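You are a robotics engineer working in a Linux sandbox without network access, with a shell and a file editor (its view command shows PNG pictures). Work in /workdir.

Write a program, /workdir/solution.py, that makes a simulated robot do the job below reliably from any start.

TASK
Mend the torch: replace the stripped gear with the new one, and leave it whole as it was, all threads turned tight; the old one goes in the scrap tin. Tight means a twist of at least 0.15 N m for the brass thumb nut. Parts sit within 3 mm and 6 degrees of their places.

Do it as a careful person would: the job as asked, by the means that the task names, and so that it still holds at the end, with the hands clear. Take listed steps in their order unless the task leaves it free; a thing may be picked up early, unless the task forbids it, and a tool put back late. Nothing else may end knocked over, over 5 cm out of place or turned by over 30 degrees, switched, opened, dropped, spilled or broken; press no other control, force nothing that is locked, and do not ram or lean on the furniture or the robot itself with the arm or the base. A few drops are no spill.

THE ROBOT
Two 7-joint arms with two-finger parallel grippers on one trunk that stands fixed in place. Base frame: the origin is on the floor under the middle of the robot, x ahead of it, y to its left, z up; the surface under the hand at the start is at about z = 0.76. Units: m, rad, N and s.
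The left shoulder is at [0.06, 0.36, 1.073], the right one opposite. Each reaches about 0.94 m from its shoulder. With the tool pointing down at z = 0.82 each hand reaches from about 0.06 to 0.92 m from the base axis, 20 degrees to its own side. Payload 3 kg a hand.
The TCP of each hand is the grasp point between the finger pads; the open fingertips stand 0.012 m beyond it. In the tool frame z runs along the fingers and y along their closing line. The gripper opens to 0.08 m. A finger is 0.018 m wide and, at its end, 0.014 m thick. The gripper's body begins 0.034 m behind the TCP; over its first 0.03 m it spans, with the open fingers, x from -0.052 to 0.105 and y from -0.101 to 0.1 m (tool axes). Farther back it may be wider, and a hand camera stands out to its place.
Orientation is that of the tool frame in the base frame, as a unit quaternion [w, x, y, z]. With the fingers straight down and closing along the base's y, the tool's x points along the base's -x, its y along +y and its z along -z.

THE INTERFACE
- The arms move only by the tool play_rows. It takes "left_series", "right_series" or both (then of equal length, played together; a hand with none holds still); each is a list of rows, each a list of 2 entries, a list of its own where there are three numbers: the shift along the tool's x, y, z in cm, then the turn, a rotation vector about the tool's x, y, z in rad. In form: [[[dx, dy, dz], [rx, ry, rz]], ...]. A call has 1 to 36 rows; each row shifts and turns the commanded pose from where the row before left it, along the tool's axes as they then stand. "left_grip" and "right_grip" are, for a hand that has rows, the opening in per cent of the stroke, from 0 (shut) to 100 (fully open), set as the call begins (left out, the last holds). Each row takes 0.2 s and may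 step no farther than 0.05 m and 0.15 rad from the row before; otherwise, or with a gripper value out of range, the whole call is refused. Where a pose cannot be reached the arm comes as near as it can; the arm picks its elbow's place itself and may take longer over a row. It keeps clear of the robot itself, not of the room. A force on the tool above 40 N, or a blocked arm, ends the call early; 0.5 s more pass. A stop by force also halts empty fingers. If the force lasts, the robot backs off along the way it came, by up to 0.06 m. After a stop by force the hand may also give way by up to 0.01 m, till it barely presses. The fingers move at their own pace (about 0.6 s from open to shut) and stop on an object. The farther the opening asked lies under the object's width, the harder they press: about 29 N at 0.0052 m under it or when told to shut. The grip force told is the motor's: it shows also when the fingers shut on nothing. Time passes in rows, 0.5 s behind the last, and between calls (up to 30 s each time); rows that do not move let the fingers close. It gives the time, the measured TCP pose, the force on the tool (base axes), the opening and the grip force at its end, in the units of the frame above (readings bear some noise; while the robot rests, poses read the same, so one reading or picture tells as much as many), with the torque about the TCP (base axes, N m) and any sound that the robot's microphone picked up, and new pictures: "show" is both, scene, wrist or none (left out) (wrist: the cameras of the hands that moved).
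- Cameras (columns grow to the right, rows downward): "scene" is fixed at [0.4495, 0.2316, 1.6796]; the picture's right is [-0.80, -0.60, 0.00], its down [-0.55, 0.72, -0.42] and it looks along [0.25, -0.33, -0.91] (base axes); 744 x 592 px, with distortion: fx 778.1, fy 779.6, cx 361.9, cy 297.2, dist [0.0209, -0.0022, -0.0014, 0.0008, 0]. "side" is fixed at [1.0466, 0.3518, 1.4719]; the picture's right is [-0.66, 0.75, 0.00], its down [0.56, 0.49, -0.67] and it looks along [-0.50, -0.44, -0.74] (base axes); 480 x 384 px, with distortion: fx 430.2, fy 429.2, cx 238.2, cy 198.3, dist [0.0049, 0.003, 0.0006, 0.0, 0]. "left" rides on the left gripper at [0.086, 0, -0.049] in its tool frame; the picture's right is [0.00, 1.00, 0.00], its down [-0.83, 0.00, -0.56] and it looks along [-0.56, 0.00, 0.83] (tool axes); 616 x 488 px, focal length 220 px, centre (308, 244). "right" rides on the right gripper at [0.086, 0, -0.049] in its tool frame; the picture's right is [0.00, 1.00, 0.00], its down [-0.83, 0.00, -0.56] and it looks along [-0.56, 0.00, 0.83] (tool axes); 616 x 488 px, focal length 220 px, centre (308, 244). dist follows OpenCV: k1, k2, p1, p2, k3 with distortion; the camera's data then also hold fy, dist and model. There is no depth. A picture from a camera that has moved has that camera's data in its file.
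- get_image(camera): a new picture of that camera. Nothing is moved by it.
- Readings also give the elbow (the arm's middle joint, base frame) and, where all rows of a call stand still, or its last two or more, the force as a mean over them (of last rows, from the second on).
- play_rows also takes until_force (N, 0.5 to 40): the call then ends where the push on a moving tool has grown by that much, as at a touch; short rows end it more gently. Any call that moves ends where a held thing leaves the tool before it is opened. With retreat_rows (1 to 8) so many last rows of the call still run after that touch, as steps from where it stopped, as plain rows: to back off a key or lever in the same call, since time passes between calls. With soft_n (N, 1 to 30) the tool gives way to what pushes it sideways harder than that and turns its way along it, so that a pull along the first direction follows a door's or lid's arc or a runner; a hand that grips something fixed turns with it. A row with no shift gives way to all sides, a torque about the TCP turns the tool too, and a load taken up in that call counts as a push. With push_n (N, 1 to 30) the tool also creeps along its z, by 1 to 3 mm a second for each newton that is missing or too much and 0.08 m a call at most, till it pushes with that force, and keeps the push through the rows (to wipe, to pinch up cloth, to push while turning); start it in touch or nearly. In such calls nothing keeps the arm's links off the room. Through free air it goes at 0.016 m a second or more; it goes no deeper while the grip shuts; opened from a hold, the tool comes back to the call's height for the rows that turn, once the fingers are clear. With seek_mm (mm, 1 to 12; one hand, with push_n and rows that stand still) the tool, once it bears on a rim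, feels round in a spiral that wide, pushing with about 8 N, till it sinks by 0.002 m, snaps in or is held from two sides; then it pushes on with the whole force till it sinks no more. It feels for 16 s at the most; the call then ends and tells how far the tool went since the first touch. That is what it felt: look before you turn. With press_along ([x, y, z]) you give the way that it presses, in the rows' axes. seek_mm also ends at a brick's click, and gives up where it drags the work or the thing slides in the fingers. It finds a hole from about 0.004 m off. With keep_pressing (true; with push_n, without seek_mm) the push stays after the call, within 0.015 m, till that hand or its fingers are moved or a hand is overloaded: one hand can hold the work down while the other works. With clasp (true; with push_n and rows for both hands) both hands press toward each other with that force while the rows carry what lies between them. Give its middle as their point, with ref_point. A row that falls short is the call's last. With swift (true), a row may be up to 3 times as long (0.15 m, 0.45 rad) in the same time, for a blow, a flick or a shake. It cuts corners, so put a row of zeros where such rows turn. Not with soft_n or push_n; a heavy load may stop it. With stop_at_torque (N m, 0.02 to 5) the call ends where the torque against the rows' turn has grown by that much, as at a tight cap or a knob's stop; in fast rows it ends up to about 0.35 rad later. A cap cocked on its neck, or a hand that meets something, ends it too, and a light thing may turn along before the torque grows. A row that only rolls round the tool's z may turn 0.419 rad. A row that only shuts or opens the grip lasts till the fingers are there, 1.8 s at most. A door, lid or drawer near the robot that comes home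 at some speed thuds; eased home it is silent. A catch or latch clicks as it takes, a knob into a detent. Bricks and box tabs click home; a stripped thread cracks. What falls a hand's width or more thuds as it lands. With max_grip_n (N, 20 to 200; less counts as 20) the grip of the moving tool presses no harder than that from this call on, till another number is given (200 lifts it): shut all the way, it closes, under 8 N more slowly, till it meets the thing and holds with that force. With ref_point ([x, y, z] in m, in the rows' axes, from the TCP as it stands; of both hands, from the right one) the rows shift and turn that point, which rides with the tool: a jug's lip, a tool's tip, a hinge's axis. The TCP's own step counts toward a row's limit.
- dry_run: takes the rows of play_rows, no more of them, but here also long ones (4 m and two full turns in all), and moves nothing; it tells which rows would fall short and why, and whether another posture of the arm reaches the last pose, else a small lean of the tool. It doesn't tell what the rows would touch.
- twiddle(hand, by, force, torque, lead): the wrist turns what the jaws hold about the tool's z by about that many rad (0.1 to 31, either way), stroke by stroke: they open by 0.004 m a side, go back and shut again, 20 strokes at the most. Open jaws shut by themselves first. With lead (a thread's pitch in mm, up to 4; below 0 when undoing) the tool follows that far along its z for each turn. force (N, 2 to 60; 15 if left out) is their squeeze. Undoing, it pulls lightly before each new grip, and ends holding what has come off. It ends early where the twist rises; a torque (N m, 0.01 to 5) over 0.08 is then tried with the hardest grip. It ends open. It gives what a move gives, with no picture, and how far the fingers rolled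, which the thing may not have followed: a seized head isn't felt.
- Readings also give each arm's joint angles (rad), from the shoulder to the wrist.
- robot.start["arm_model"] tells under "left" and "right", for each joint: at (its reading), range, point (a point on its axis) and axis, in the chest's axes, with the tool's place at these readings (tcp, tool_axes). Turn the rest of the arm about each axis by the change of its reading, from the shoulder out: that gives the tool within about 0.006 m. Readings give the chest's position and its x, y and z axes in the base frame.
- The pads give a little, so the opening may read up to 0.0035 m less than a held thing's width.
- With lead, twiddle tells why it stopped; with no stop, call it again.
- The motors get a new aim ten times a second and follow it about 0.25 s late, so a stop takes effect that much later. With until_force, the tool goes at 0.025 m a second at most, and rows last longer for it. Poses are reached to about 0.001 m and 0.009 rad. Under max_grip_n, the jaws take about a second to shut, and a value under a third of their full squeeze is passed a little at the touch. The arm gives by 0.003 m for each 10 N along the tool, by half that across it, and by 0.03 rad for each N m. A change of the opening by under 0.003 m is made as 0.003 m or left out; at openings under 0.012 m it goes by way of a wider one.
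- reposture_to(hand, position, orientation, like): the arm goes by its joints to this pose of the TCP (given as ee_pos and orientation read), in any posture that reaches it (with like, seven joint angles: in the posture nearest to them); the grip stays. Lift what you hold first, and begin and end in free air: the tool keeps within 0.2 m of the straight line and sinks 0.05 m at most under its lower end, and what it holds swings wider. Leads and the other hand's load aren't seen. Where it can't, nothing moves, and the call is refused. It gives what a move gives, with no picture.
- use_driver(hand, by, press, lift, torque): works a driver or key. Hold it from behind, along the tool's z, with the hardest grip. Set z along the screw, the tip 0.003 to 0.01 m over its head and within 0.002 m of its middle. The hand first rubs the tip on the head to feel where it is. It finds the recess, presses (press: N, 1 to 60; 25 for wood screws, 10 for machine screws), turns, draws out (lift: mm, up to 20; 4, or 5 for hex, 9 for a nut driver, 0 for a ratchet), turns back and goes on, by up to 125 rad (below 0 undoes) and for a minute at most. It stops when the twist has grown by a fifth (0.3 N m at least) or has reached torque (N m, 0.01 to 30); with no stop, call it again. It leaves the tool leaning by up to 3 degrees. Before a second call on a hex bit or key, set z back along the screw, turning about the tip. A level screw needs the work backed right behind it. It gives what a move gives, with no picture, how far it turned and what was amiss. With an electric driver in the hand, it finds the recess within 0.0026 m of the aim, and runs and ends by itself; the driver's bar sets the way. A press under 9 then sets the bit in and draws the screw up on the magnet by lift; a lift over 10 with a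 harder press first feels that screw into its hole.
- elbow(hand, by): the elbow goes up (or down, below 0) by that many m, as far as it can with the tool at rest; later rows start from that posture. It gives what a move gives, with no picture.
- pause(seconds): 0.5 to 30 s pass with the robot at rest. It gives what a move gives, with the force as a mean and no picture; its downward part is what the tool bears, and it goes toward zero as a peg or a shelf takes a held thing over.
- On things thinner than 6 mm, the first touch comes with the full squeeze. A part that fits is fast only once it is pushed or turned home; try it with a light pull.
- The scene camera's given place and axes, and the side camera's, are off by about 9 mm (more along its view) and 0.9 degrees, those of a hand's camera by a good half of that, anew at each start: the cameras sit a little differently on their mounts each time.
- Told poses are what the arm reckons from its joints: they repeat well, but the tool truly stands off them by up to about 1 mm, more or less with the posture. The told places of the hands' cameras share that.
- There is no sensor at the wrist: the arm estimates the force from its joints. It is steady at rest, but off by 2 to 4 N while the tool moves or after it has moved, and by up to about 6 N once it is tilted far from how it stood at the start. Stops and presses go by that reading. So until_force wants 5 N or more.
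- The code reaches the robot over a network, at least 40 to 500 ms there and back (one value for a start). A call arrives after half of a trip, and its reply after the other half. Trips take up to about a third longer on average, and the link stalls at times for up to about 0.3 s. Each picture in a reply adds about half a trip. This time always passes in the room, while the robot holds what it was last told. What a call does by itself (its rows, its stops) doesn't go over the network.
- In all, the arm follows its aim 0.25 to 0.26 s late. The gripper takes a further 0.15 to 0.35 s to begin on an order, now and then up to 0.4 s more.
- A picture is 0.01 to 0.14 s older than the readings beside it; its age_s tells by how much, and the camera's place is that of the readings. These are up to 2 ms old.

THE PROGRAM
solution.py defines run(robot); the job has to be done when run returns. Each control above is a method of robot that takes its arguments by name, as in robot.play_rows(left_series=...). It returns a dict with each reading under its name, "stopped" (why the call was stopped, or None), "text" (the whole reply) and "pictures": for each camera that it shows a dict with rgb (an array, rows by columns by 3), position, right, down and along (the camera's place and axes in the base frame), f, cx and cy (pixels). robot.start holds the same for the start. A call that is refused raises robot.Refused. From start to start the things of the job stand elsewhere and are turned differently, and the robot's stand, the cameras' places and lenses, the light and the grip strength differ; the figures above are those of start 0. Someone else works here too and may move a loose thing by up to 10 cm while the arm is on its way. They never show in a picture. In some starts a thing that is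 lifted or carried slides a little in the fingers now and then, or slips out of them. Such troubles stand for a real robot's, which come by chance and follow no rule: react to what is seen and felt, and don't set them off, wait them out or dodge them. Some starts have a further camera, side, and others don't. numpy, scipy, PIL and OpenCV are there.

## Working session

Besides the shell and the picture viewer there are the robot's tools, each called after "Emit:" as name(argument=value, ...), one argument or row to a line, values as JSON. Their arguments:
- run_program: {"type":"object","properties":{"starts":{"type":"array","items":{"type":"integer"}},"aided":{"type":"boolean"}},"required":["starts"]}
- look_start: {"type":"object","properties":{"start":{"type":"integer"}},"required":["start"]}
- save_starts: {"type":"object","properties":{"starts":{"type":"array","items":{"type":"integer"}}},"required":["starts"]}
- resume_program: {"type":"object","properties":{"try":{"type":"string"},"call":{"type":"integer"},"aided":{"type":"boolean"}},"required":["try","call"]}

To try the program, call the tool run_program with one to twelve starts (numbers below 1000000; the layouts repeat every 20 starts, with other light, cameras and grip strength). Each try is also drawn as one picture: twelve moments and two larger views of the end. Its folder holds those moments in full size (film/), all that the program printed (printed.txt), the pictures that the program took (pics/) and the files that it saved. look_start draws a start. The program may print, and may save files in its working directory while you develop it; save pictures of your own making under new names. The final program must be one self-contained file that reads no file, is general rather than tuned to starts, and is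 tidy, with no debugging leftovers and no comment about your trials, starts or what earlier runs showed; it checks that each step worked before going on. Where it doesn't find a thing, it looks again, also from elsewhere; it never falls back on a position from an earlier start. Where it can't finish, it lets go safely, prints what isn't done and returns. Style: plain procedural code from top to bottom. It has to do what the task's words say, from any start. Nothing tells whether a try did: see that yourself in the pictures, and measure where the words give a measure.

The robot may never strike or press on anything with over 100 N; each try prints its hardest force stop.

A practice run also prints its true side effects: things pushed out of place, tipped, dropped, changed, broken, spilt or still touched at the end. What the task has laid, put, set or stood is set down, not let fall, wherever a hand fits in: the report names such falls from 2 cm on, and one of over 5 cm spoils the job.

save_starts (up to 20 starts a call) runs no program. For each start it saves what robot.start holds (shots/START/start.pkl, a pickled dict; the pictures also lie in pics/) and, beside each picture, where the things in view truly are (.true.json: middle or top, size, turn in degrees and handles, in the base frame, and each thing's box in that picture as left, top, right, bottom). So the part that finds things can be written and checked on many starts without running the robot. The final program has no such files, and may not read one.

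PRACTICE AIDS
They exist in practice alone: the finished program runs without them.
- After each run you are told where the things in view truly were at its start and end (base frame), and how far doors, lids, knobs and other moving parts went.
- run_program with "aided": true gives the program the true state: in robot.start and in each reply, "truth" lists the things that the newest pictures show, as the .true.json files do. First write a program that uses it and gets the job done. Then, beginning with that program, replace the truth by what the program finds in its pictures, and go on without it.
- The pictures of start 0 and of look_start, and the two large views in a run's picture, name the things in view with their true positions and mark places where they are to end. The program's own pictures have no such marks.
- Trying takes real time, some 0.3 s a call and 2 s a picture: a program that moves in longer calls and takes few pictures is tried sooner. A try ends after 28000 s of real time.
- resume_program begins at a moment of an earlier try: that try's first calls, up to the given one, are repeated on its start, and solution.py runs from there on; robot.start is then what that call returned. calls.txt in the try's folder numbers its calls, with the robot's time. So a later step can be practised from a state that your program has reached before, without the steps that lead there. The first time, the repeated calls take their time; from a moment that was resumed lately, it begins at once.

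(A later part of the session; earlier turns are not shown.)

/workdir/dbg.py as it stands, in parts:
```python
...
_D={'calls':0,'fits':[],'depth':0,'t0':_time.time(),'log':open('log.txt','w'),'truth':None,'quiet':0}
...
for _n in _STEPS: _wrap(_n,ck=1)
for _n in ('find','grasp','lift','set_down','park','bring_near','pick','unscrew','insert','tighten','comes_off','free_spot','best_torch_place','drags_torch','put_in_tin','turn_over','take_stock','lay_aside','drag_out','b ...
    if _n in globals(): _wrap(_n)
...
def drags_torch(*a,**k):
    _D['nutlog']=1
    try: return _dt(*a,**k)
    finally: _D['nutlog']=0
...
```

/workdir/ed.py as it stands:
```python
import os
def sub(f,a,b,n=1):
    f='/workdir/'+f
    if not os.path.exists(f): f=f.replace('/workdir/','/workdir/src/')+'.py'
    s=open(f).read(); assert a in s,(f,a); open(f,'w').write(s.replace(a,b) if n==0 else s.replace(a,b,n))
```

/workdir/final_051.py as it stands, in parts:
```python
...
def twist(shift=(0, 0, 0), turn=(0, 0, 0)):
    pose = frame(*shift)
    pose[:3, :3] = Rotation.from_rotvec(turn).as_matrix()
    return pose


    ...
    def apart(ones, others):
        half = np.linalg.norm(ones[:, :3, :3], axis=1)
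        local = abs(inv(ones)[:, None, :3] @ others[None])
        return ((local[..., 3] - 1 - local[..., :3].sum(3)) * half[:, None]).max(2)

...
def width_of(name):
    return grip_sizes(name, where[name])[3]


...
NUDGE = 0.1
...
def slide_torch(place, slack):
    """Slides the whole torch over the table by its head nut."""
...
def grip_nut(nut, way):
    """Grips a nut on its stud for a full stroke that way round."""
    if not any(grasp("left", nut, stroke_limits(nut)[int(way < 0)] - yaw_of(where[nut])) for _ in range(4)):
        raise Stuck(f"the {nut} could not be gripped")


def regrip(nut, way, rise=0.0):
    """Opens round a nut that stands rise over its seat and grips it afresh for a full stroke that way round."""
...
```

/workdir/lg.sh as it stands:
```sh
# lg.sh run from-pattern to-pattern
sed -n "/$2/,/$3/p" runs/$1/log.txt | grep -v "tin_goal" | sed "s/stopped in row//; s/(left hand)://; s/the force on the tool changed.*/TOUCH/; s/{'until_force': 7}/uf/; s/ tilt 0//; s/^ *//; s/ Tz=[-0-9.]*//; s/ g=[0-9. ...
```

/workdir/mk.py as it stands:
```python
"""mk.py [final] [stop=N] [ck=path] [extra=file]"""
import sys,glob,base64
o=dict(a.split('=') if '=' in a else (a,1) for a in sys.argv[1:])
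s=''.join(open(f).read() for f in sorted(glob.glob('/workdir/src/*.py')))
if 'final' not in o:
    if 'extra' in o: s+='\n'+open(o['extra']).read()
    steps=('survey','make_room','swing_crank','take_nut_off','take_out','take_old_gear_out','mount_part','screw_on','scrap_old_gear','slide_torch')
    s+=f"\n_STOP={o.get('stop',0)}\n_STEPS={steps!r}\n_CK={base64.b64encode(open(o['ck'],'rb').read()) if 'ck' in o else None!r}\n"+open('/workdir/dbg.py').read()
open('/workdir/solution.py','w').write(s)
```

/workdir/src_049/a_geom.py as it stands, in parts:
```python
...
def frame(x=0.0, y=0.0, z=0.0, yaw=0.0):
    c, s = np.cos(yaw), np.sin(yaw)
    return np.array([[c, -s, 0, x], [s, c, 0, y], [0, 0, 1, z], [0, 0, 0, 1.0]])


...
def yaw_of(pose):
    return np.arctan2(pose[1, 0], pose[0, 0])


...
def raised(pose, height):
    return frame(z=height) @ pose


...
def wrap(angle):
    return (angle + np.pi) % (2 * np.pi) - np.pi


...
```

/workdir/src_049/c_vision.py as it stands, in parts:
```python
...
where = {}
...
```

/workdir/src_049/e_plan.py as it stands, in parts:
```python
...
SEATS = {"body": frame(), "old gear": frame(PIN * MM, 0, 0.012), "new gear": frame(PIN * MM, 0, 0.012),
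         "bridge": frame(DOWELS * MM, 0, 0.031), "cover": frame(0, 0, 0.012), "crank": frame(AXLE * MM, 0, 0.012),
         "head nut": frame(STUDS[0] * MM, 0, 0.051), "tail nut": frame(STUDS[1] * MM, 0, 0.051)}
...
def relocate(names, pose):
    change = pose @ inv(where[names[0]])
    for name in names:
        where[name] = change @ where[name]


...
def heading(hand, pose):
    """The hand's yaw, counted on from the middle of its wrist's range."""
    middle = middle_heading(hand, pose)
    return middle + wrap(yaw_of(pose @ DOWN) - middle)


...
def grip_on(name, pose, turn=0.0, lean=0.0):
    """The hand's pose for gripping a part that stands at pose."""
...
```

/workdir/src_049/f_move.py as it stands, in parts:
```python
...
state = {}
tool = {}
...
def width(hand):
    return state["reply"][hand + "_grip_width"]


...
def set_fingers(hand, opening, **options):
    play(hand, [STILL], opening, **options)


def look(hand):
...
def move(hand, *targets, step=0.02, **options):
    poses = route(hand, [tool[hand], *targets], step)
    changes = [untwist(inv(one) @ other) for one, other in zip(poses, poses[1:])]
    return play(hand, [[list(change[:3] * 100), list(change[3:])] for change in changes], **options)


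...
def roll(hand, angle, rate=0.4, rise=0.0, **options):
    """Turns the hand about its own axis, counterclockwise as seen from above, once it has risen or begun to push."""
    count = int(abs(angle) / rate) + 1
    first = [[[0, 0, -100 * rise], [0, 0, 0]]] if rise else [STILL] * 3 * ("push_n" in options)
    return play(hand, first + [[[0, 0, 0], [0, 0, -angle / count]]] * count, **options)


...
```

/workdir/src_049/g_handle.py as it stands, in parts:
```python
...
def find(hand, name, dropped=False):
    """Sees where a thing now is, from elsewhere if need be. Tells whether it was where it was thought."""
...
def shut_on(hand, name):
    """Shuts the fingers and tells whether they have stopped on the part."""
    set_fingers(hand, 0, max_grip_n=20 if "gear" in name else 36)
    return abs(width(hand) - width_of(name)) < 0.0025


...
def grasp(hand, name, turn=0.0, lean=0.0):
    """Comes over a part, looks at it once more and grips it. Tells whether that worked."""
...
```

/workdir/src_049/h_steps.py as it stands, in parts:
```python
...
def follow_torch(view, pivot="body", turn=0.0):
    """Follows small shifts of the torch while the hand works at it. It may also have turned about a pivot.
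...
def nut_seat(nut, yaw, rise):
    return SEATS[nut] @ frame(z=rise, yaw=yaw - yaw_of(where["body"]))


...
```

```bash
cd /workdir; cat > x6.py <<'E'
# dev: torque against angle of the head nut, the right hand holding the tail nut
def _th(nut):
    tr=state['reply']['truth']; p=where[nut][:2,3]
    n=[o for o in tr if 'thumb' in o['name'] and np.hypot(*(p-o['centre'][:2]))<.04]; b=[o for o in tr if 'torch body' in o['name']]
    return round(-np.degrees(wrap(np.radians(n[0]['yaw']-b[0]['yaw'])))) if n and b else None
def _tz(): return state['reply']['left_ft_torque'][2]
def take_nut_off(nut):
    print('right',grasp('right','tail nut',np.pi,.5))
    n='head nut'; g=grip_on(n,where[n],.35)
    move('left',raised(g,.12),raised(g,.04),opening=.032); follow_torch(look('left'))
    for rep in range(4):
        g=grip_on(n,where['body']@SEATS[n],.35+.07*rep); move('left',raised(g,.02),g,step=.005); shut_on('left',n)
        for way,cnt,sz in ((-1,14,.05),(1,8,.1)):
            look('left'); out=[(_th(n),_tz())]
            for k in range(cnt):
                roll('left',way*sz); look('left'); out.append((_th(n),_tz()))
                if way>0 and out[-1][0] is not None and out[-1][0]<-8: break
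            w=width('left'); set_fingers('left',.032); look('left'); out.append(('open',_th(n),_tz()))
            print(rep,way,w,' '.join(':'.join(map(str,o)) for o in out))
            if way<0: shut_on('left',n)
    raise SystemExit
E
grep "^ck" runs/050_start212/log.txt; python3 mk.py extra=x6.py ck=runs/050_start212/ck3.pkl
```

```text
ck1 survey  call 20 t=45 real=68
ck2 make_room  call 34 t=87 real=111
ck3 swing_crank  call 50 t=123 real=149
```

Emit:
resume_program(
  try="050_start212",
  call=50,
  aided=true,
)

```text
start 212: the program ran to its end; ended at 332 s after 195 calls; force stops 0; side effects: wt nut1 is still touched; picture: runs/052_start212/film.png
truly, at the start (base frame, m): torch body middle [0.694, 0.122, 0.792], turned -108.0 degrees; new gear middle [0.764, -0.094, 0.769], turned 109.0 degrees; torch cover middle [0.686, 0.096, 0.798], turned -108.0 degrees; brass thumb nut middle [0.704, 0.153, 0.818], turned -108.0 degrees; brass thumb nut middle [0.661, 0.02, 0.818], turned -108.0 degrees; torch crank middle [0.673, 0.056, 0.842], turned -108.0 degrees; scrap top [0.679, -0.134, 0.764], turned 102.0 degrees; scrap tin middle [0.679, -0.134, 0.771], turned 102.0 degrees; leaflet middle [0.879, 0.014, 0.905], turned -92.0 degrees
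truly, at the end (base frame, m): torch body middle [0.694, 0.122, 0.792], turned -108.0 degrees; new gear middle [0.627, -0.052, 0.769], turned 172.0 degrees; big black gear middle [0.678, 0.071, 0.808], turned -13.0 degrees; torch cover middle [0.686, 0.096, 0.798], turned -108.0 degrees; brass thumb nut middle [0.704, 0.153, 0.818], turned -94.0 degrees; brass thumb nut middle [0.662, 0.02, 0.818], turned -108.0 degrees; torch crank middle [0.693, 0.068, 0.842], turned -13.0 degrees; scrap top [0.679, -0.134, 0.764], turned 102.0 degrees; scrap tin middle [0.679, -0.134, 0.771], turned 102.0 degrees; leaflet middle [0.879, 0.014, 0.905], turned -92.0 degrees; dial middle [0.92, 0.32, 0.808], turned to 0.0 degrees (shut 0.0, open 355.0); marmalade jar middle [1.03, -0.05, 0.822], turned -90.0 degrees; pepper mill middle [1.02, -0.25, 0.85], turned 90.0 degrees
truly, parts that move: dial turns from 0 (shut) to 355 (open) degrees: 0 at the start, 0 to 0 on the way, 0 at the end
right True
0 -1 0.0232 0:0.01 2:-0.04 5:-0.14 6:0.03 6:0.04 6:0.01 6:-0.1 6:-0.14 5:-0.04 6:-0.08 7:0.01 10:0.09 11:0.03 14:0.08 16:0.11 open:17:-0.11
0 1 0.0232 17:0.0 17:-0.11 12:-0.24 6:-0.15 -1:-0.09 -7:-0.08 -13:-0.13 open:-13:-0.14
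1 -1 0.0232 -12:0.04 -10:0.04 -7:0.04 -4:0.01 -2:-0.03 -2:-0.13 -2:-0.11 -2:-0.12 -1:0.01 2:-0.09 4:-0.08 6:-0.09 8:-0.09 11:-0.1 13:-0.04 open:13:-0.2
1 1 0.0232 13:-0.13 11:-0.29 6:-0.11 0:-0.11 -6:-0.15 -12:-0.11 open:-12:-0.1
2 -1 0.0232 -12:-0.05 -9:-0.08 -6:-0.06 -3:-0.09 0:-0.14 2:-0.09 3:-0.16 3:-0.16 3:-0.04 3:-0.11 2:-0.15 4:0.01 5:0.04 9:0.16 10:0.24 open:11:-0.08
2 1 0.0232 10:-0.06 8:-0.25 2:0.05 -4:-0.1 -10:-0.11 open:-11:-0.1
3 -1 0.0232 -9:-0.05 -6:-0.07 -3:-0.17 0:-0.19 3:-0.09 5:0.1 8:0.09 9:0.08 9:0.22 9:0.04 9:-0.03 9:-0.17 9:-0.16 9:-0.36 9:-0.23 open:9:-0.24
3 1 0.0232 9:-0.22 3:-0.15 -3:-0.03 -8:-0.05 -14:0.04 open:-14:-0.05
```

```bash
cd /workdir; grep "^ *#.* l n=1 " runs/052_start212/log.txt | sed 's/.*l n=1 *\([0-9.]*\) .*(\([-0-9.]*\) \([-0-9.]*\) \([-0-9.]*\) y\([-0-9.]*\).*F=\(.*\) Tz=\([-0-9.]*\) w=\([0-9.]*\) g=\([0-9.]*\).*/\5 z\4 \7 w\8 g\9/' | awk '{printf "%s | ", $0; if(NR%4==0) print ""}' | head -30; cat x3.py | head -40
```

```text
    #52 [129] l n=1 sweep (449.9 449.6 1029.9 y0.2) q=[-0.2 -0.4 -0.   2.6 -0.   0.9 -0.2]  | -88.1 z830.0 -0.02 w0.0241 g37.0 | -90.3 z830.0 0.08 w0.0241 g37.0 | -93.3 z830.0 -0.04 w0.0241 g37.4 | 
-96.1 z830.1 0.19 w0.0241 g36.6 | -98.8 z830.0 0.17 w0.0241 g37.3 | -101.9 z830.1 0.09 w0.0238 g36.8 | -104.7 z830.1 0.02 w0.0238 g36.7 | 
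-107.7 z830.1 -0.19 w0.0235 g36.9 | -110.7 z830.1 -0.07 w0.0232 g36.8 | -113.3 z830.1 0.02 w0.0232 g36.7 | -116.0 z830.1 0.14 w0.0232 g36.9 | 
-118.9 z830.2 0.14 w0.0232 g36.7 | -121.3 z830.2 0.11 w0.0232 g37.5 | -124.5 z830.2 0.12 w0.0232 g36.4 | -127.1 z830.3 0.29 w0.0232 g37.7 | 
-127.8 z830.3 -0.11 w0.0322 g0.1 | -127.7 z830.3 -0.05 w0.0232 g36.8 | -122.6 z830.2 -0.33 w0.0232 g37.1 | -117.1 z830.2 -0.41 w0.0232 g37.0 | 
-110.8 z830.2 -0.29 w0.0232 g37.2 | -105.2 z830.2 -0.09 w0.0232 g37.3 | -99.4 z830.2 -0.05 w0.0232 g37.2 | -93.4 z830.3 -0.12 w0.0232 g37.6 | 
-93.5 z830.3 -0.13 w0.0322 g0.0 | -83.8 z830.0 0.03 w0.0238 g37.3 | -86.3 z830.0 0.07 w0.0238 g37.2 | -89.1 z830.0 0.09 w0.0238 g37.3 | 
-91.9 z830.0 0.03 w0.0238 g37.3 | -94.9 z830.0 0.04 w0.0238 g36.6 | -97.9 z830.0 0.03 w0.0238 g37.0 | -100.6 z830.0 -0.04 w0.0235 g36.7 | 
-103.6 z830.0 -0.05 w0.0232 g37.1 | -106.1 z830.0 0.1 w0.0232 g36.8 | -109.1 z830.0 -0.03 w0.0232 g37.2 | -111.8 z830.0 0.07 w0.0232 g36.7 | 
-114.5 z829.7 -0.01 w0.0232 g36.7 | -117.4 z829.7 0.05 w0.0232 g37.1 | -120.1 z829.7 0.09 w0.0232 g37.0 | -122.9 z829.8 0.11 w0.0232 g37.2 | 
-123.7 z829.8 -0.2 w0.0322 g0.1 | -123.5 z829.8 -0.17 w0.0232 g36.8 | -118.5 z829.8 -0.31 w0.0232 g37.3 | -112.6 z829.7 -0.21 w0.0232 g37.2 | 
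-106.5 z829.7 -0.21 w0.0232 g37.6 | -100.9 z829.7 -0.08 w0.0232 g36.7 | -94.9 z829.7 -0.12 w0.0232 g37.4 | -94.9 z829.7 -0.09 w0.0322 g0.1 | 
-79.6 z829.4 -0.03 w0.0241 g37.3 | -82.3 z829.4 -0.1 w0.0241 g36.9 | -85.2 z829.4 -0.01 w0.0241 g37.6 | -88.1 z829.4 -0.09 w0.0241 g36.8 | 
-90.9 z829.4 -0.02 w0.0241 g36.8 | -93.6 z829.5 0.0 w0.0241 g37.2 | -96.5 z829.5 -0.01 w0.0241 g37.3 | -99.5 z829.5 -0.01 w0.0238 g37.2 | 
-102.6 z829.5 0.0 w0.0238 g36.9 | -105.3 z829.5 -0.08 w0.0232 g36.8 | -108.1 z829.5 -0.07 w0.0232 g37.0 | -110.8 z829.5 0.09 w0.0232 g37.4 | 
-113.5 z829.5 0.09 w0.0232 g36.6 | -116.5 z829.6 0.13 w0.0232 g36.9 | -119.1 z829.6 0.23 w0.0232 g36.5 | -119.8 z829.3 -0.07 w0.0322 g0.2 | 
-119.7 z829.4 -0.05 w0.0232 g37.3 | -114.3 z829.3 -0.22 w0.0232 g37.4 | -108.3 z829.3 -0.09 w0.0232 g36.7 | -102.5 z829.3 -0.12 w0.0232 g36.7 | 
-96.7 z829.3 -0.1 w0.0232 g37.4 | -96.7 z829.3 -0.1 w0.0322 g0.0 | -75.5 z828.8 -0.08 w0.0238 g36.7 | -78.6 z828.8 -0.06 w0.0238 g36.9 | 
-81.1 z828.8 -0.16 w0.0238 g37.3 | -84.0 z828.8 -0.12 w0.0238 g37.1 | -86.6 z828.9 0.06 w0.0238 g36.8 | -89.4 z829.1 0.11 w0.0238 g37.0 | 
-92.6 z829.2 0.2 w0.0238 g36.9 | -95.2 z829.4 0.16 w0.0241 g37.7 | -98.1 z829.5 0.24 w0.0241 g36.7 | -101.1 z829.7 0.14 w0.0241 g37.0 | 
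-104.1 z829.8 0.06 w0.0238 g37.3 | -107.2 z830.0 -0.05 w0.0238 g36.5 | -109.8 z829.9 -0.16 w0.0235 g37.3 | -112.8 z829.9 -0.39 w0.0232 g36.7 | 
-115.5 z829.9 -0.14 w0.0232 g37.2 | -115.7 z829.9 -0.24 w0.0322 g0.1 | -115.7 z829.9 -0.3 w0.0232 g36.7 | -110.4 z829.8 -0.32 w0.0232 g37.1 | 
-104.5 z829.8 -0.15 w0.0232 g37.4 | -98.4 z829.8 -0.02 w0.0232 g36.6 | -92.9 z829.9 0.04 w0.0232 g36.7 | -92.9 z828.9 -0.05 w0.0322 g0.1 | 
def run(robot):
    state["robot"] = robot
    note(robot.start)
    name = "tail nut"
    try:
        for i in range(3):
            pick(name)
            print(i, _err(name, where[name], _D['truth']))
            where[name] = where[name] @ OVER
            hold("left", [name])
            turn_over(name)
        pick(name)
        print(_err(name, where[name], _D['truth']))
    except (Stuck, robot.Refused) as trouble:
        print("Not done:", trouble)
    let_go()
```

```bash
cd /workdir; cat > x7.py <<'E'
# dev: one-handed tightening variants
def _tr(nut):
    tr=state['reply']['truth']; p=where[nut][:2,3]
    n=[o for o in tr if 'thumb' in o['name'] and np.hypot(*(p-o['centre'][:2]))<.04]; b=[o for o in tr if 'torch body' in o['name']]
    return np.radians(n[0]['yaw']),np.radians(b[0]['yaw'])
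def _th(nut): a,b=_tr(nut); return round(-np.degrees(wrap(a-b)))
def _flat(n,near,up=0,off=0):
    set_fingers('left',.032); move('left',raised(tool['left'],.024),step=.03); follow_torch(look('left'),n,0.001) or find('left','body')
    find('left','body')
    a,b=_tr(n); yaw=a+np.round(wrap(near-a)/(np.pi/6))*np.pi/6+off
    where[n]=where['body']@nut_seat(n,yaw,0); g=raised(grip_on(n,where[n]),up); move('left',raised(g,.02),g,step=.01); shut_on('left',n)
def _stroke(n,ang,**o):
    b0=_tr(n)[1]; w0=width('left'); roll('left',ang,**o); z=tool['left'][2,3]; v=look('left'); d=wrap(_tr(n)[1]-b0)
    relocate(torch,frame(*where[n][:3,3])@frame(yaw=d)@frame(*-where[n][:3,3])@where['body'])
    return f"[th{_th(n)} drag{np.degrees(d):.0f} z{z*1e3:.1f} w{w0*1e3:.1f}>{width('left')*1e3:.1f}]"
def take_nut_off(nut):
    n=_NUT; home=yaw_of(where['body']); grasp('left',n,-yaw_of(where[n])+_HEAD)
    for P,ang,rate,up,off in _VAR:
        out=[]
        for r in range(_ROUNDS):
            _flat(n,_HEAD,up,off); out.append(_stroke(n,-ang,rate=rate,push_n=P))
            e=wrap(home-_tr(n)[1])
            if e>.12 or r==_ROUNDS-1 and e>.03: _flat(n,_HEAD); out.append('back'+_stroke(n,e,rate=.1)[:6])
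        print(P,ang,rate,up,off,' '.join(out),flush=True)
        for k in range(6):
            if _th(n)<=1: break
            _flat(n,_HEAD); _stroke(n,min(np.radians(_th(n)+3),.35),push_n=16+3*k)
        print('   undone',k,_th(n),end=' ')
    raise SystemExit
E
cat x7.py > x7a.py; cat >> x7a.py <<'E'
_NUT='tail nut'; _HEAD=-.6; _ROUNDS=3
_VAR=[(12,.3,.4,0,0),(16,.3,.4,0,0),(20,.3,.4,0,0),(26,.3,.4,0,0),(20,.3,.4,.002,0),(16,.3,.08,0,0),(16,.39,.4,0,0)]
E
python3 mk.py extra=x7a.py ck=runs/050_start212/ck3.pkl
```

```text
(no output)
```

Emit:
resume_program(
  try="050_start212",
  call=50,
  aided=true,
)

```text
start 212: the program ran to its end; ended at 234 s after 80 calls; force stops 0; side effects: none; picture: runs/053_start212/film.png
truly, at the start (base frame, m): torch body middle [0.694, 0.122, 0.792], turned -108.0 degrees; new gear middle [0.764, -0.094, 0.769], turned 109.0 degrees; torch cover middle [0.686, 0.096, 0.798], turned -108.0 degrees; brass thumb nut middle [0.704, 0.153, 0.818], turned -108.0 degrees; brass thumb nut middle [0.661, 0.02, 0.818], turned -108.0 degrees; torch crank middle [0.673, 0.056, 0.842], turned -108.0 degrees; scrap top [0.679, -0.134, 0.764], turned 102.0 degrees; scrap tin middle [0.679, -0.134, 0.771], turned 102.0 degrees; leaflet middle [0.879, 0.014, 0.905], turned -92.0 degrees
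truly, at the end (base frame, m): torch body middle [0.697, 0.119, 0.792], turned -107.0 degrees; new gear middle [0.627, -0.052, 0.769], turned 172.0 degrees; big black gear middle [0.682, 0.068, 0.808], turned -12.0 degrees; torch cover middle [0.689, 0.093, 0.798], turned -107.0 degrees; brass thumb nut middle [0.707, 0.15, 0.818], turned -107.0 degrees; brass thumb nut middle [0.667, 0.017, 0.818], turned -115.0 degrees; torch crank middle [0.697, 0.065, 0.842], turned -12.0 degrees; scrap top [0.679, -0.134, 0.764], turned 102.0 degrees
truly, parts that move: dial turns from 0 (shut) to 355 (open) degrees: 0 at the start, 0 to 0 on the way, 0 at the end
12 0.3 0.4 0 0 [th8 drag0 z828.3 w23.8>24.1] [th8 drag0 z827.7 w24.1>23.2] [th8 drag0 z826.5 w24.1>23.2]
Stopped: 31 is not a number from 1 to 30. Not done: open the torch, change the gear, close the torch, scrap the old gear, put the torch back.
```

```bash
cd /workdir; cat x7.py > x7a.py; cat >> x7a.py <<'E'
def take_nut_off(nut):
    n='tail nut'; grasp('left',n,-yaw_of(where[n])-.2); out=[]
    for k in range(26):
        set_fingers('left',.028); roll('left',-.0698); shut_on('left',n); look('left'); a,b=_tr(n)
        out.append(f"{np.degrees(wrap(heading('left',tool['left'])-a)):.0f}:{width('left')*1e3:.1f}({_th(n)})")
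    print(' '.join(out)); raise SystemExit
E
python3 mk.py extra=x7a.py ck=runs/050_start212/ck3.pkl; bash lg.sh 053_start212 "grasp left tail" "zzz" 120 | grep -v "^fit\|^look" | sed -n 5,16p
```

```text
EXTRA 52 left joints allow a turn about the tool's z of: [4.014, -2.618]
#53 [127] l n=3 (660.3 20.4 859.8 y-34.2) F=[-0.7, 0.0, 0.9] w=0.0322 
#54 [129] l n=8 uf (660.8 21.4 828.5 y-34.2) F=[0.2, -1.0, 0.6] w=0.0322 
#55 [131] l n=1 0 g36 (660.8 21.3 828.6 y-34.3) F=[0.1, -0.9, 0.8] w=0.0232 
< grasp True 8s
#56 [132] l n=1 0.032 (660.8 21.3 828.6 y-34.3) F=[0.2, -0.6, 0.7] w=0.0322 
#57 [133] l n=1 (660.6 21.6 852.5 y-34.3) F=[0.6, -0.9, 1.0] w=0.0322 
#60 [137] l n=5 (661.5 20.8 829.1 y-48.2) F=[-0.3, -0.9, 2.2] w=0.0322 
#61 [139] l n=1 0 g36 (661.4 20.9 828.9 y-48.2) F=[-0.5, -0.8, 2.5] w=0.0238 
#62 [140] l n=4 {'push_n': 12} (662.3 20.4 828.3 y-65.0) F=[-0.5, -0.3, 9.6] w=0.0241 
#64 [143] l n=1 0.032 (662.1 20.6 828.3 y-65.1) F=[-0.2, -0.1, 1.6] w=0.0319 
#65 [144] l n=1 (662.0 20.7 847.6 y-65.3) F=[0.1, -0.9, 1.3] w=0.0319 
```

Emit:
resume_program(
  try="050_start212",
  call=50,
  aided=true,
)

```text
start 212: the program ran to its end; ended at 242 s after 109 calls; force stops 0; side effects: wt nut1 is still touched; picture: runs/054_start212/film.png
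truly, at the start (base frame, m): torch body middle [0.694, 0.122, 0.792], turned -108.0 degrees; new gear middle [0.764, -0.094, 0.769], turned 109.0 degrees; torch cover middle [0.686, 0.096, 0.798], turned -108.0 degrees; brass thumb nut middle [0.704, 0.153, 0.818], turned -108.0 degrees; brass thumb nut middle [0.661, 0.02, 0.818], turned -108.0 degrees; torch crank middle [0.673, 0.056, 0.842], turned -108.0 degrees; scrap top [0.679, -0.134, 0.764], turned 102.0 degrees; scrap tin middle [0.679, -0.134, 0.771], turned 102.0 degrees; leaflet middle [0.879, 0.014, 0.905], turned -92.0 degrees
truly, at the end (base frame, m): torch body middle [0.694, 0.12, 0.792], turned -108.0 degrees; new gear middle [0.627, -0.052, 0.769], turned 172.0 degrees; torch cover middle [0.685, 0.095, 0.798], turned -108.0 degrees; brass thumb nut middle [0.704, 0.151, 0.818], turned -108.0 degrees; brass thumb nut middle [0.66, 0.019, 0.818], turned -108.0 degrees; torch crank middle [0.692, 0.066, 0.842], turned -14.0 degrees; scrap top [0.679, -0.134, 0.764], turned 102.0 degrees; scrap tin middle [0.679, -0.134, 0.771], turned 102.0 degrees; leaflet middle [0.879, 0.014, 0.905], turned -92.0 degrees; marmalade jar middle [1.03, -0.05, 0.822], turned -90.0 degrees; dial middle [0.92, 0.32, 0.808], turned to 0.0 degrees (shut 0.0, open 355.0); kitchen timer middle [0.92, 0.32, 0.777], turned -110.0 degrees; salt shaker middle [1.04, -0.17, 0.804], turned 90.0 degrees; pepper mill middle [1.02, -0.25, 0.85], turned 90.0 degrees
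truly, parts that move: dial turns from 0 (shut) to 355 (open) degrees: 0 at the start, 0 to 0 on the way, 0 at the end
93:24.1(0) 88:24.1(0) 84:23.8(0) 81:23.8(0) 75:23.2(-1) 71:23.2(-1) 68:23.2(-1) 65:23.5(0) 61:23.8(0) 57:24.1(0) 52:24.1(0) 49:23.8(0) 45:23.8(0) 39:23.2(-1) 36:23.2(-1) 33:23.2(0) 29:23.5(0) 25:23.8(0) 20:24.1(0) 17:24.1(0) 13:23.8(0) 9:23.8(-1) 5:23.2(0) 1:23.2(-1) -3:23.2(-1) -7:23.5(0)
```

```bash
cd /workdir; sed -i 's#np.round(wrap(near-a)/(np.pi/6))\*np.pi/6#np.round(wrap(near-a)/(np.pi/5))*np.pi/5#; s/push_n=16+3\*k/push_n=min(16+3*k,30)/' x7.py; cat x7.py > x7a.py; cat >> x7a.py <<'E'
_NUT='tail nut'; _HEAD=-.6; _ROUNDS=3
_VAR=[(12,.3,.4,0,0),(16,.3,.4,0,0),(20,.3,.4,0,0),(26,.3,.4,0,0),(20,.3,.4,.002,0),(16,.3,.08,0,0),(16,.39,.4,0,0)]
E
python3 mk.py extra=x7a.py ck=runs/050_start212/ck3.pkl
```

```text
(no output)
```

Emit:
resume_program(
  try="050_start212",
  call=50,
  aided=true,
)

```text
start 212: the program ran to its end; ended at 631 s after 373 calls; force stops 0; side effects: wt nut1 is still touched; picture: runs/055_start212/film.png
truly, at the start (base frame, m): torch body middle [0.694, 0.122, 0.792], turned -108.0 degrees; new gear middle [0.764, -0.094, 0.769], turned 109.0 degrees; torch cover middle [0.686, 0.096, 0.798], turned -108.0 degrees; brass thumb nut middle [0.704, 0.153, 0.818], turned -108.0 degrees; brass thumb nut middle [0.661, 0.02, 0.818], turned -108.0 degrees; torch crank middle [0.673, 0.056, 0.842], turned -108.0 degrees; scrap top [0.679, -0.134, 0.764], turned 102.0 degrees; scrap tin middle [0.679, -0.134, 0.771], turned 102.0 degrees; leaflet middle [0.879, 0.014, 0.905], turned -92.0 degrees
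truly, at the end (base frame, m): torch body middle [0.71, 0.084, 0.792], turned -86.0 degrees; new gear middle [0.627, -0.052, 0.769], turned 172.0 degrees; big black gear middle [0.714, 0.03, 0.808], turned 9.0 degrees; torch cover middle [0.712, 0.057, 0.798], turned -86.0 degrees; brass thumb nut middle [0.707, 0.116, 0.818], turned -86.0 degrees; brass thumb nut middle [0.718, -0.022, 0.818], turned -84.0 degrees; torch crank middle [0.729, 0.033, 0.842], turned 9.0 degrees; scrap top [0.679, -0.134, 0.764], turned 102.0 degrees; scrap tin middle [0.679, -0.134, 0.771], turned 102.0 degrees; leaflet middle [0.884, 0.013, 0.905], turned -93.0 degrees; marmalade jar middle [1.03, -0.05, 0.822], turned -90.0 degrees; salt shaker middle [1.04, -0.17, 0.804], turned 90.0 degrees; pepper mill middle [1.02, -0.25, 0.85], turned 90.0 degrees; dial middle [0.92, 0.32, 0.808], turned to 0.0 degrees (shut 0.0, open 355.0); kitchen timer middle [0.92, 0.32, 0.777], turned -110.0 degrees
truly, parts that move: dial turns from 0 (shut) to 355 (open) degrees: 0 at the start, 0 to 0 on the way, 0 at the end
12 0.3 0.4 0 0 [th12 drag-3 z829.0 w23.2>23.2] [th12 drag-15 z829.0 w23.2>23.2] back[th13  [th13 drag-14 z828.4 w23.2>23.2] back[th13 
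   undone 1 -1 16 0.3 0.4 0 0 [th12 drag-1 z828.2 w23.2>23.2] [th13 drag-14 z829.0 w23.2>23.2] back[th13  [th13 drag-14 z828.8 w23.2>23.2] back[th14 
   undone 1 0 20 0.3 0.4 0 0 [th12 drag0 z827.4 w23.2>23.2] [th15 drag-12 z827.6 w23.2>23.2] back[th14  [th15 drag-13 z827.3 w23.2>23.2] back[th14 
   undone 1 -2 26 0.3 0.4 0 0 [th14 drag1 z825.2 w23.2>23.2] [th15 drag-5 z825.0 w23.2>23.8] [th16 drag-8 z825.2 w23.2>23.8] back[th17 
   undone 2 -1 20 0.3 0.4 0.002 0 [th10 drag-5 z831.0 w22.9>22.9] [th13 drag-12 z831.1 w22.9>22.9] [th19 drag-7 z831.2 w22.9>22.9] back[th20 
   undone 5 -2 16 0.3 0.08 0 0 [th11 drag-1 z828.0 w23.2>23.2] [th11 drag-14 z827.8 w23.2>23.2] [th12 drag-13 z827.8 w23.2>23.2]
   undone 2 -2 16 0.39 0.4 0 0 [th13 drag-5 z828.7 w23.2>23.2] [th15 drag-15 z827.7 w23.2>23.5] [th15 drag-19 z828.5 w23.2>23.2] back[th15 
   undone 3 -2
```

```bash
cd /workdir; cat x7.py > x7a.py; cat >> x7a.py <<'E'
def _tz(): return state['reply']['left_ft_torque'][2]
def take_nut_off(nut):
    print('right',grasp('right','tail nut',np.pi,.5))
    n='head nut'; g=grip_on(n,where[n],.63)
    move('left',raised(g,.12),raised(g,.04),opening=.032); follow_torch(look('left'))
    move('left',raised(g,.02),g,step=.005); shut_on('left',n); roll('left',.17); data=[]
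    for rep in range(7):
        look('left'); out=[]
        for way in (-1,1):
            for k in range(12):
                roll('left',way*(.06+.003*rep)); t=_tz(); look('left'); th=_th(n); out.append(f"{th}:{t}"+('' if width('left')<.0234 else '!')); data.append((way,th,t,_tz(),width('left')))
                if way<0 and (th>=20 or width('left')>.0239) or way>0 and th<=-10: break
            out.append('|')
        print(rep,' '.join(out),flush=True)
        if width('left')>.0234: break
    _pk.dump(data,open('data.pkl','wb'))
    raise SystemExit
E
python3 mk.py extra=x7a.py ck=runs/050_start212/ck3.pkl
```

```text
(no output)
```

Emit:
resume_program(
  try="050_start212",
  call=50,
  aided=true,
)

```text
start 212: the program ran to its end; ended at 462 s after 355 calls; force stops 0; side effects: wt nut0 is still touched; wt nut1 is still touched; picture: runs/056_start212/film.png
truly, at the start (base frame, m): torch body middle [0.694, 0.122, 0.792], turned -108.0 degrees; new gear middle [0.764, -0.094, 0.769], turned 109.0 degrees; torch cover middle [0.686, 0.096, 0.798], turned -108.0 degrees; brass thumb nut middle [0.704, 0.153, 0.818], turned -108.0 degrees; brass thumb nut middle [0.661, 0.02, 0.818], turned -108.0 degrees; torch crank middle [0.673, 0.056, 0.842], turned -108.0 degrees; scrap top [0.679, -0.134, 0.764], turned 102.0 degrees; scrap tin middle [0.679, -0.134, 0.771], turned 102.0 degrees; leaflet middle [0.879, 0.014, 0.905], turned -92.0 degrees
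truly, at the end (base frame, m): torch body middle [0.695, 0.122, 0.792], turned -108.0 degrees; new gear middle [0.627, -0.052, 0.769], turned 172.0 degrees; big black gear middle [0.678, 0.071, 0.808], turned -14.0 degrees; torch cover middle [0.686, 0.096, 0.798], turned -108.0 degrees; brass thumb nut middle [0.705, 0.152, 0.818], turned -101.0 degrees; brass thumb nut middle [0.661, 0.021, 0.818], turned -108.0 degrees; torch crank middle [0.693, 0.067, 0.842], turned -14.0 degrees; scrap top [0.679, -0.134, 0.764], turned 102.0 degrees; scrap tin middle [0.679, -0.134, 0.771], turned 102.0 degrees; leaflet middle [0.879, 0.014, 0.905], turned -92.0 degrees; dial middle [0.92, 0.32, 0.808], turned to 0.0 degrees (shut 0.0, open 355.0); marmalade jar middle [1.03, -0.05, 0.822], turned -90.0 degrees; pepper mill middle [1.02, -0.25, 0.85], turned 90.0 degrees
truly, parts that move: dial turns from 0 (shut) to 355 (open) degrees: 0 at the start, 0 to 0 on the way, 0 at the end
right True
0 -7:0.09 -3:-0.07 0:0.14 3:0.1 6:0.16 9:0.09 11:0.22 14:0.29 17:0.32 17:0.38! 17:0.14! 18:0.17! | 18:-0.13! 17:-0.03! 18:0.08 18:-0.21 17:-0.34 14:-0.26 11:-0.36 7:-0.19 3:-0.22 0:-0.16 -4:-0.19 -8:-0.16 |
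1 -5:-0.05 -1:-0.14 2:0.03 4:0.04 6:0.06 10:0.16 12:0.21 15:0.27 18:0.34 18:0.34! 18:0.18! 18:0.05! | 19:-0.14! 19:-0.12! 18:-0.08 19:-0.27 18:-0.44 15:-0.49 12:-0.27 8:-0.14 4:-0.27 0:-0.05 -4:-0.01 -8:-0.07 |
2 -4:0.12 -1:0.09 2:0.06 4:0.08 7:0.13 10:0.14 13:0.1 16:0.25 18:0.32! 18:0.25! 18:0.12! 18:0.03! | 19:-0.28! 19:-0.16! 19:-0.17 18:-0.12 19:-0.45 16:-0.41 13:-0.49 9:-0.34 5:-0.28 1:-0.25 -3:-0.13 -7:-0.11 |
3 -4:0.03 -1:0.0 2:0.11 5:0.09 8:0.08 11:0.32 14:0.44 17:0.3 18:0.25 18:0.17! 18:0.12! 18:0.1! | 19:-0.21! 19:-0.21! 19:-0.19 19:-0.21 19:-0.32 17:-0.41 14:-0.39 9:-0.42 5:-0.35 1:-0.33 -3:-0.21 -7:-0.15 |
4 -4:-0.24 0:-0.09 3:0.03 5:0.17 9:0.13 12:0.22 15:0.18 17:0.31 18:0.18! 18:0.05! 18:0.09! 18:-0.04! | 19:-0.14! 19:-0.16! 19:-0.17! 19:-0.11 18:-0.17 18:-0.51 14:-0.47 10:-0.39 6:-0.21 1:-0.26 -3:-0.18 -7:-0.18 |
5 -4:-0.14 -1:-0.06 2:0.0 6:0.14 9:0.23 13:0.19 16:0.28 18:0.22 18:0.24! 18:0.23! 18:0.22! 18:0.1! | 19:-0.31! 19:-0.28! 19:-0.24! 19:-0.18 19:-0.25 18:-0.46 15:-0.52 11:-0.44 7:-0.23 2:-0.27 -3:-0.16 -7:-0.12 |
6 -3:-0.06 0:-0.07 4:0.09 7:0.1 11:0.09 13:0.23 16:0.2 18:0.26 18:0.24! 18:0.09! 18:0.01! 18:-0.05! | 19:-0.3! 18:-0.2! 18:-0.23! 18:-0.2! 18:-0.25 18:-0.39 16:-0.5 11:-0.48 7:-0.38 2:-0.3 -3:-0.22 -7:-0.21 |
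```

```bash
cd /workdir; cat > t39.py <<'E'
import pickle,numpy as np
D=np.array([d for d in pickle.load(open('runs/056_start212/data.pkl','rb')) if d[4]<.0234 and d[1]<=17])
for lo,hi in ((-9,-3),(-2,2),(3,5),(6,8),(9,11),(12,14),(15,17)):
    m=(D[:,1]>=lo)&(D[:,1]<=hi); a,b=D[m&(D[:,0]<0)],D[m&(D[:,0]>0)]
    print(lo,hi,'up %.2f %.2f (n%d) down %.2f %.2f (n%d)  half-diff %.3f %.3f'%(a[:,2].mean(),a[:,3].mean(),len(a),b[:,2].mean(),b[:,3].mean(),len(b),(a[:,2].mean()-b[:,2].mean())/2,(a[:,3].mean()-b[:,3].mean())/2))
E
python3 t39.py
```

```text
-9 -3 up -0.04 -0.05 (n8) down -0.15 -0.13 (n14)  half-diff 0.055 0.038
-2 2 up 0.01 -0.09 (n11) down -0.23 -0.19 (n7)  half-diff 0.119 0.048
3 5 up 0.09 0.01 (n7) down -0.28 -0.16 (n4)  half-diff 0.183 0.088
6 8 up 0.11 0.01 (n6) down -0.23 -0.27 (n5)  half-diff 0.171 0.138
9 11 up 0.17 0.09 (n8) down -0.40 -0.26 (n6)  half-diff 0.289 0.172
12 14 up 0.24 0.13 (n7) down -0.38 -0.26 (n5)  half-diff 0.308 0.193
15 17 up 0.26 0.16 (n8) down -0.45 -0.27 (n6)  half-diff 0.354 0.214
```

```bash
cd /workdir; cp -r src src_051; cat > e3.py <<'E'
from ed import sub
sub('h_steps','''NUDGE = 0.1
# Pressed down with this many newtons, the torch stays put on the table until a nut bears well over 0.15 N m.
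PRESS = 20
''','''FLATS, NUDGE = 10, 0.1
# Pressed down with this many newtons, the torch stays put on the table until a nut bears well over 0.15 N m.
PRESSES = (18, 28)
''')
sub('h_steps','''def turn_nut(angle, **options):''','''def shift_grip(nut, angle):
    """Turns the slackened fingers round a nut and shuts them again. Gives their heading and their width then."""
    set_fingers("left", width_of(nut) + 0.005)
    roll("left", angle)
    shut_on("left", nut)
    return heading("left", tool["left"]), width("left")


def grip_flats(nut):
    """Feels round a nut's knurl and grips it where it is narrowest, on two flats, which take the hardest twist."""
    regrip(nut, -1)
    facet = 2 * np.pi / FLATS
    yaws, widths = np.transpose([shift_grip(nut, -facet / 5) for _ in range(5)])
    flat = np.angle(np.exp(1j * FLATS * yaws) @ (widths.mean() - widths)) / FLATS
    shift_grip(nut, (flat - yaws[-1]) % facet)


def turn_nut(angle, **options):''')
sub('h_steps','''def tighten(nut):
    """Runs the gripped nut down until the torch turns with it, and twists it on with the torch pressed to the table.
    Tells whether it is tight, which shows in that the torch can be turned back by it."""''','''def resists(nut, push):
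    """Twists a nut on by its flats with the torch pressed to the table. Tells whether it resists so hard that the
    torch comes along all the same or the fingers are forced apart."""
    grip_flats(nut)
    forced = width("left") + 0.0005
    return any(drags_torch(nut, -1, 1, push_n=push) or width("left") > forced for _ in range(10))


def tighten(nut):
    """Runs the gripped nut down until the torch turns with it, and twists it on as hard as the fingers can.
    Tells whether it has resisted that and holds when the torch is turned back by it."""''')
sub('h_steps','''        drags = 0
        for _ in range(3):
            drags += drags_torch(nut, -1, 8, push_n=PRESS)
            if drags == 2:
                break
            regrip(nut, -1)
        regrip(nut, 1)
        if drags_torch(nut, 1, 5):
''','''        tight = all(resists(nut, push) for push in PRESSES)
        regrip(nut, 1)
        if tight and drags_torch(nut, 1, 5):
''')
E
PYTHONPATH=. python3 e3.py; sed -i "s/'drag_out','best_touch'/'drag_out','resists','best_touch'/" dbg.py; cat x7.py > x7a.py; cat >> x7a.py <<'E'
_rs=resists
def resists(n,p):
    b0=yaw_of(where['body']); c=_D['calls']; r=_rs(n,p); z=tool['left'][2,3]; w=width('left'); look('left')
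    print(f"[P{p} {r} th{_th(n)} drag{np.degrees(wrap(yaw_of(where['body'])-b0)):.0f} z{z*1e3:.1f} w{_D['w0']*1e3:.1f}>{w*1e3:.1f} n{(_D['calls']-_D['c0'])//2}]",end=' '); return r
_gf=grip_flats
def grip_flats(n):
    _gf(n); look('left'); a,b=_tr(n); _D['w0']=width('left'); _D['c0']=_D['calls']
    print(f"(th{_th(n)} ph{np.degrees(wrap(10*(heading('left',tool['left'])-a))/10):.0f})",end='')
FREE_TURNS=0
def take_nut_off(nut):
    home=where['body']
    for n in ('head nut','tail nut'):
        grip_nut(n,1); roll('left',.6); regrip(n,-1); r=tighten(n); look('left'); print(n,r,_th(n),round(np.degrees(wrap(yaw_of(where['body'])-yaw_of(home)))),flush=True)
        slide_torch(home,.008)
    raise SystemExit
E
python3 mk.py extra=x7a.py; awk 'length>120' src/*.py
```

```text
(no output)
```

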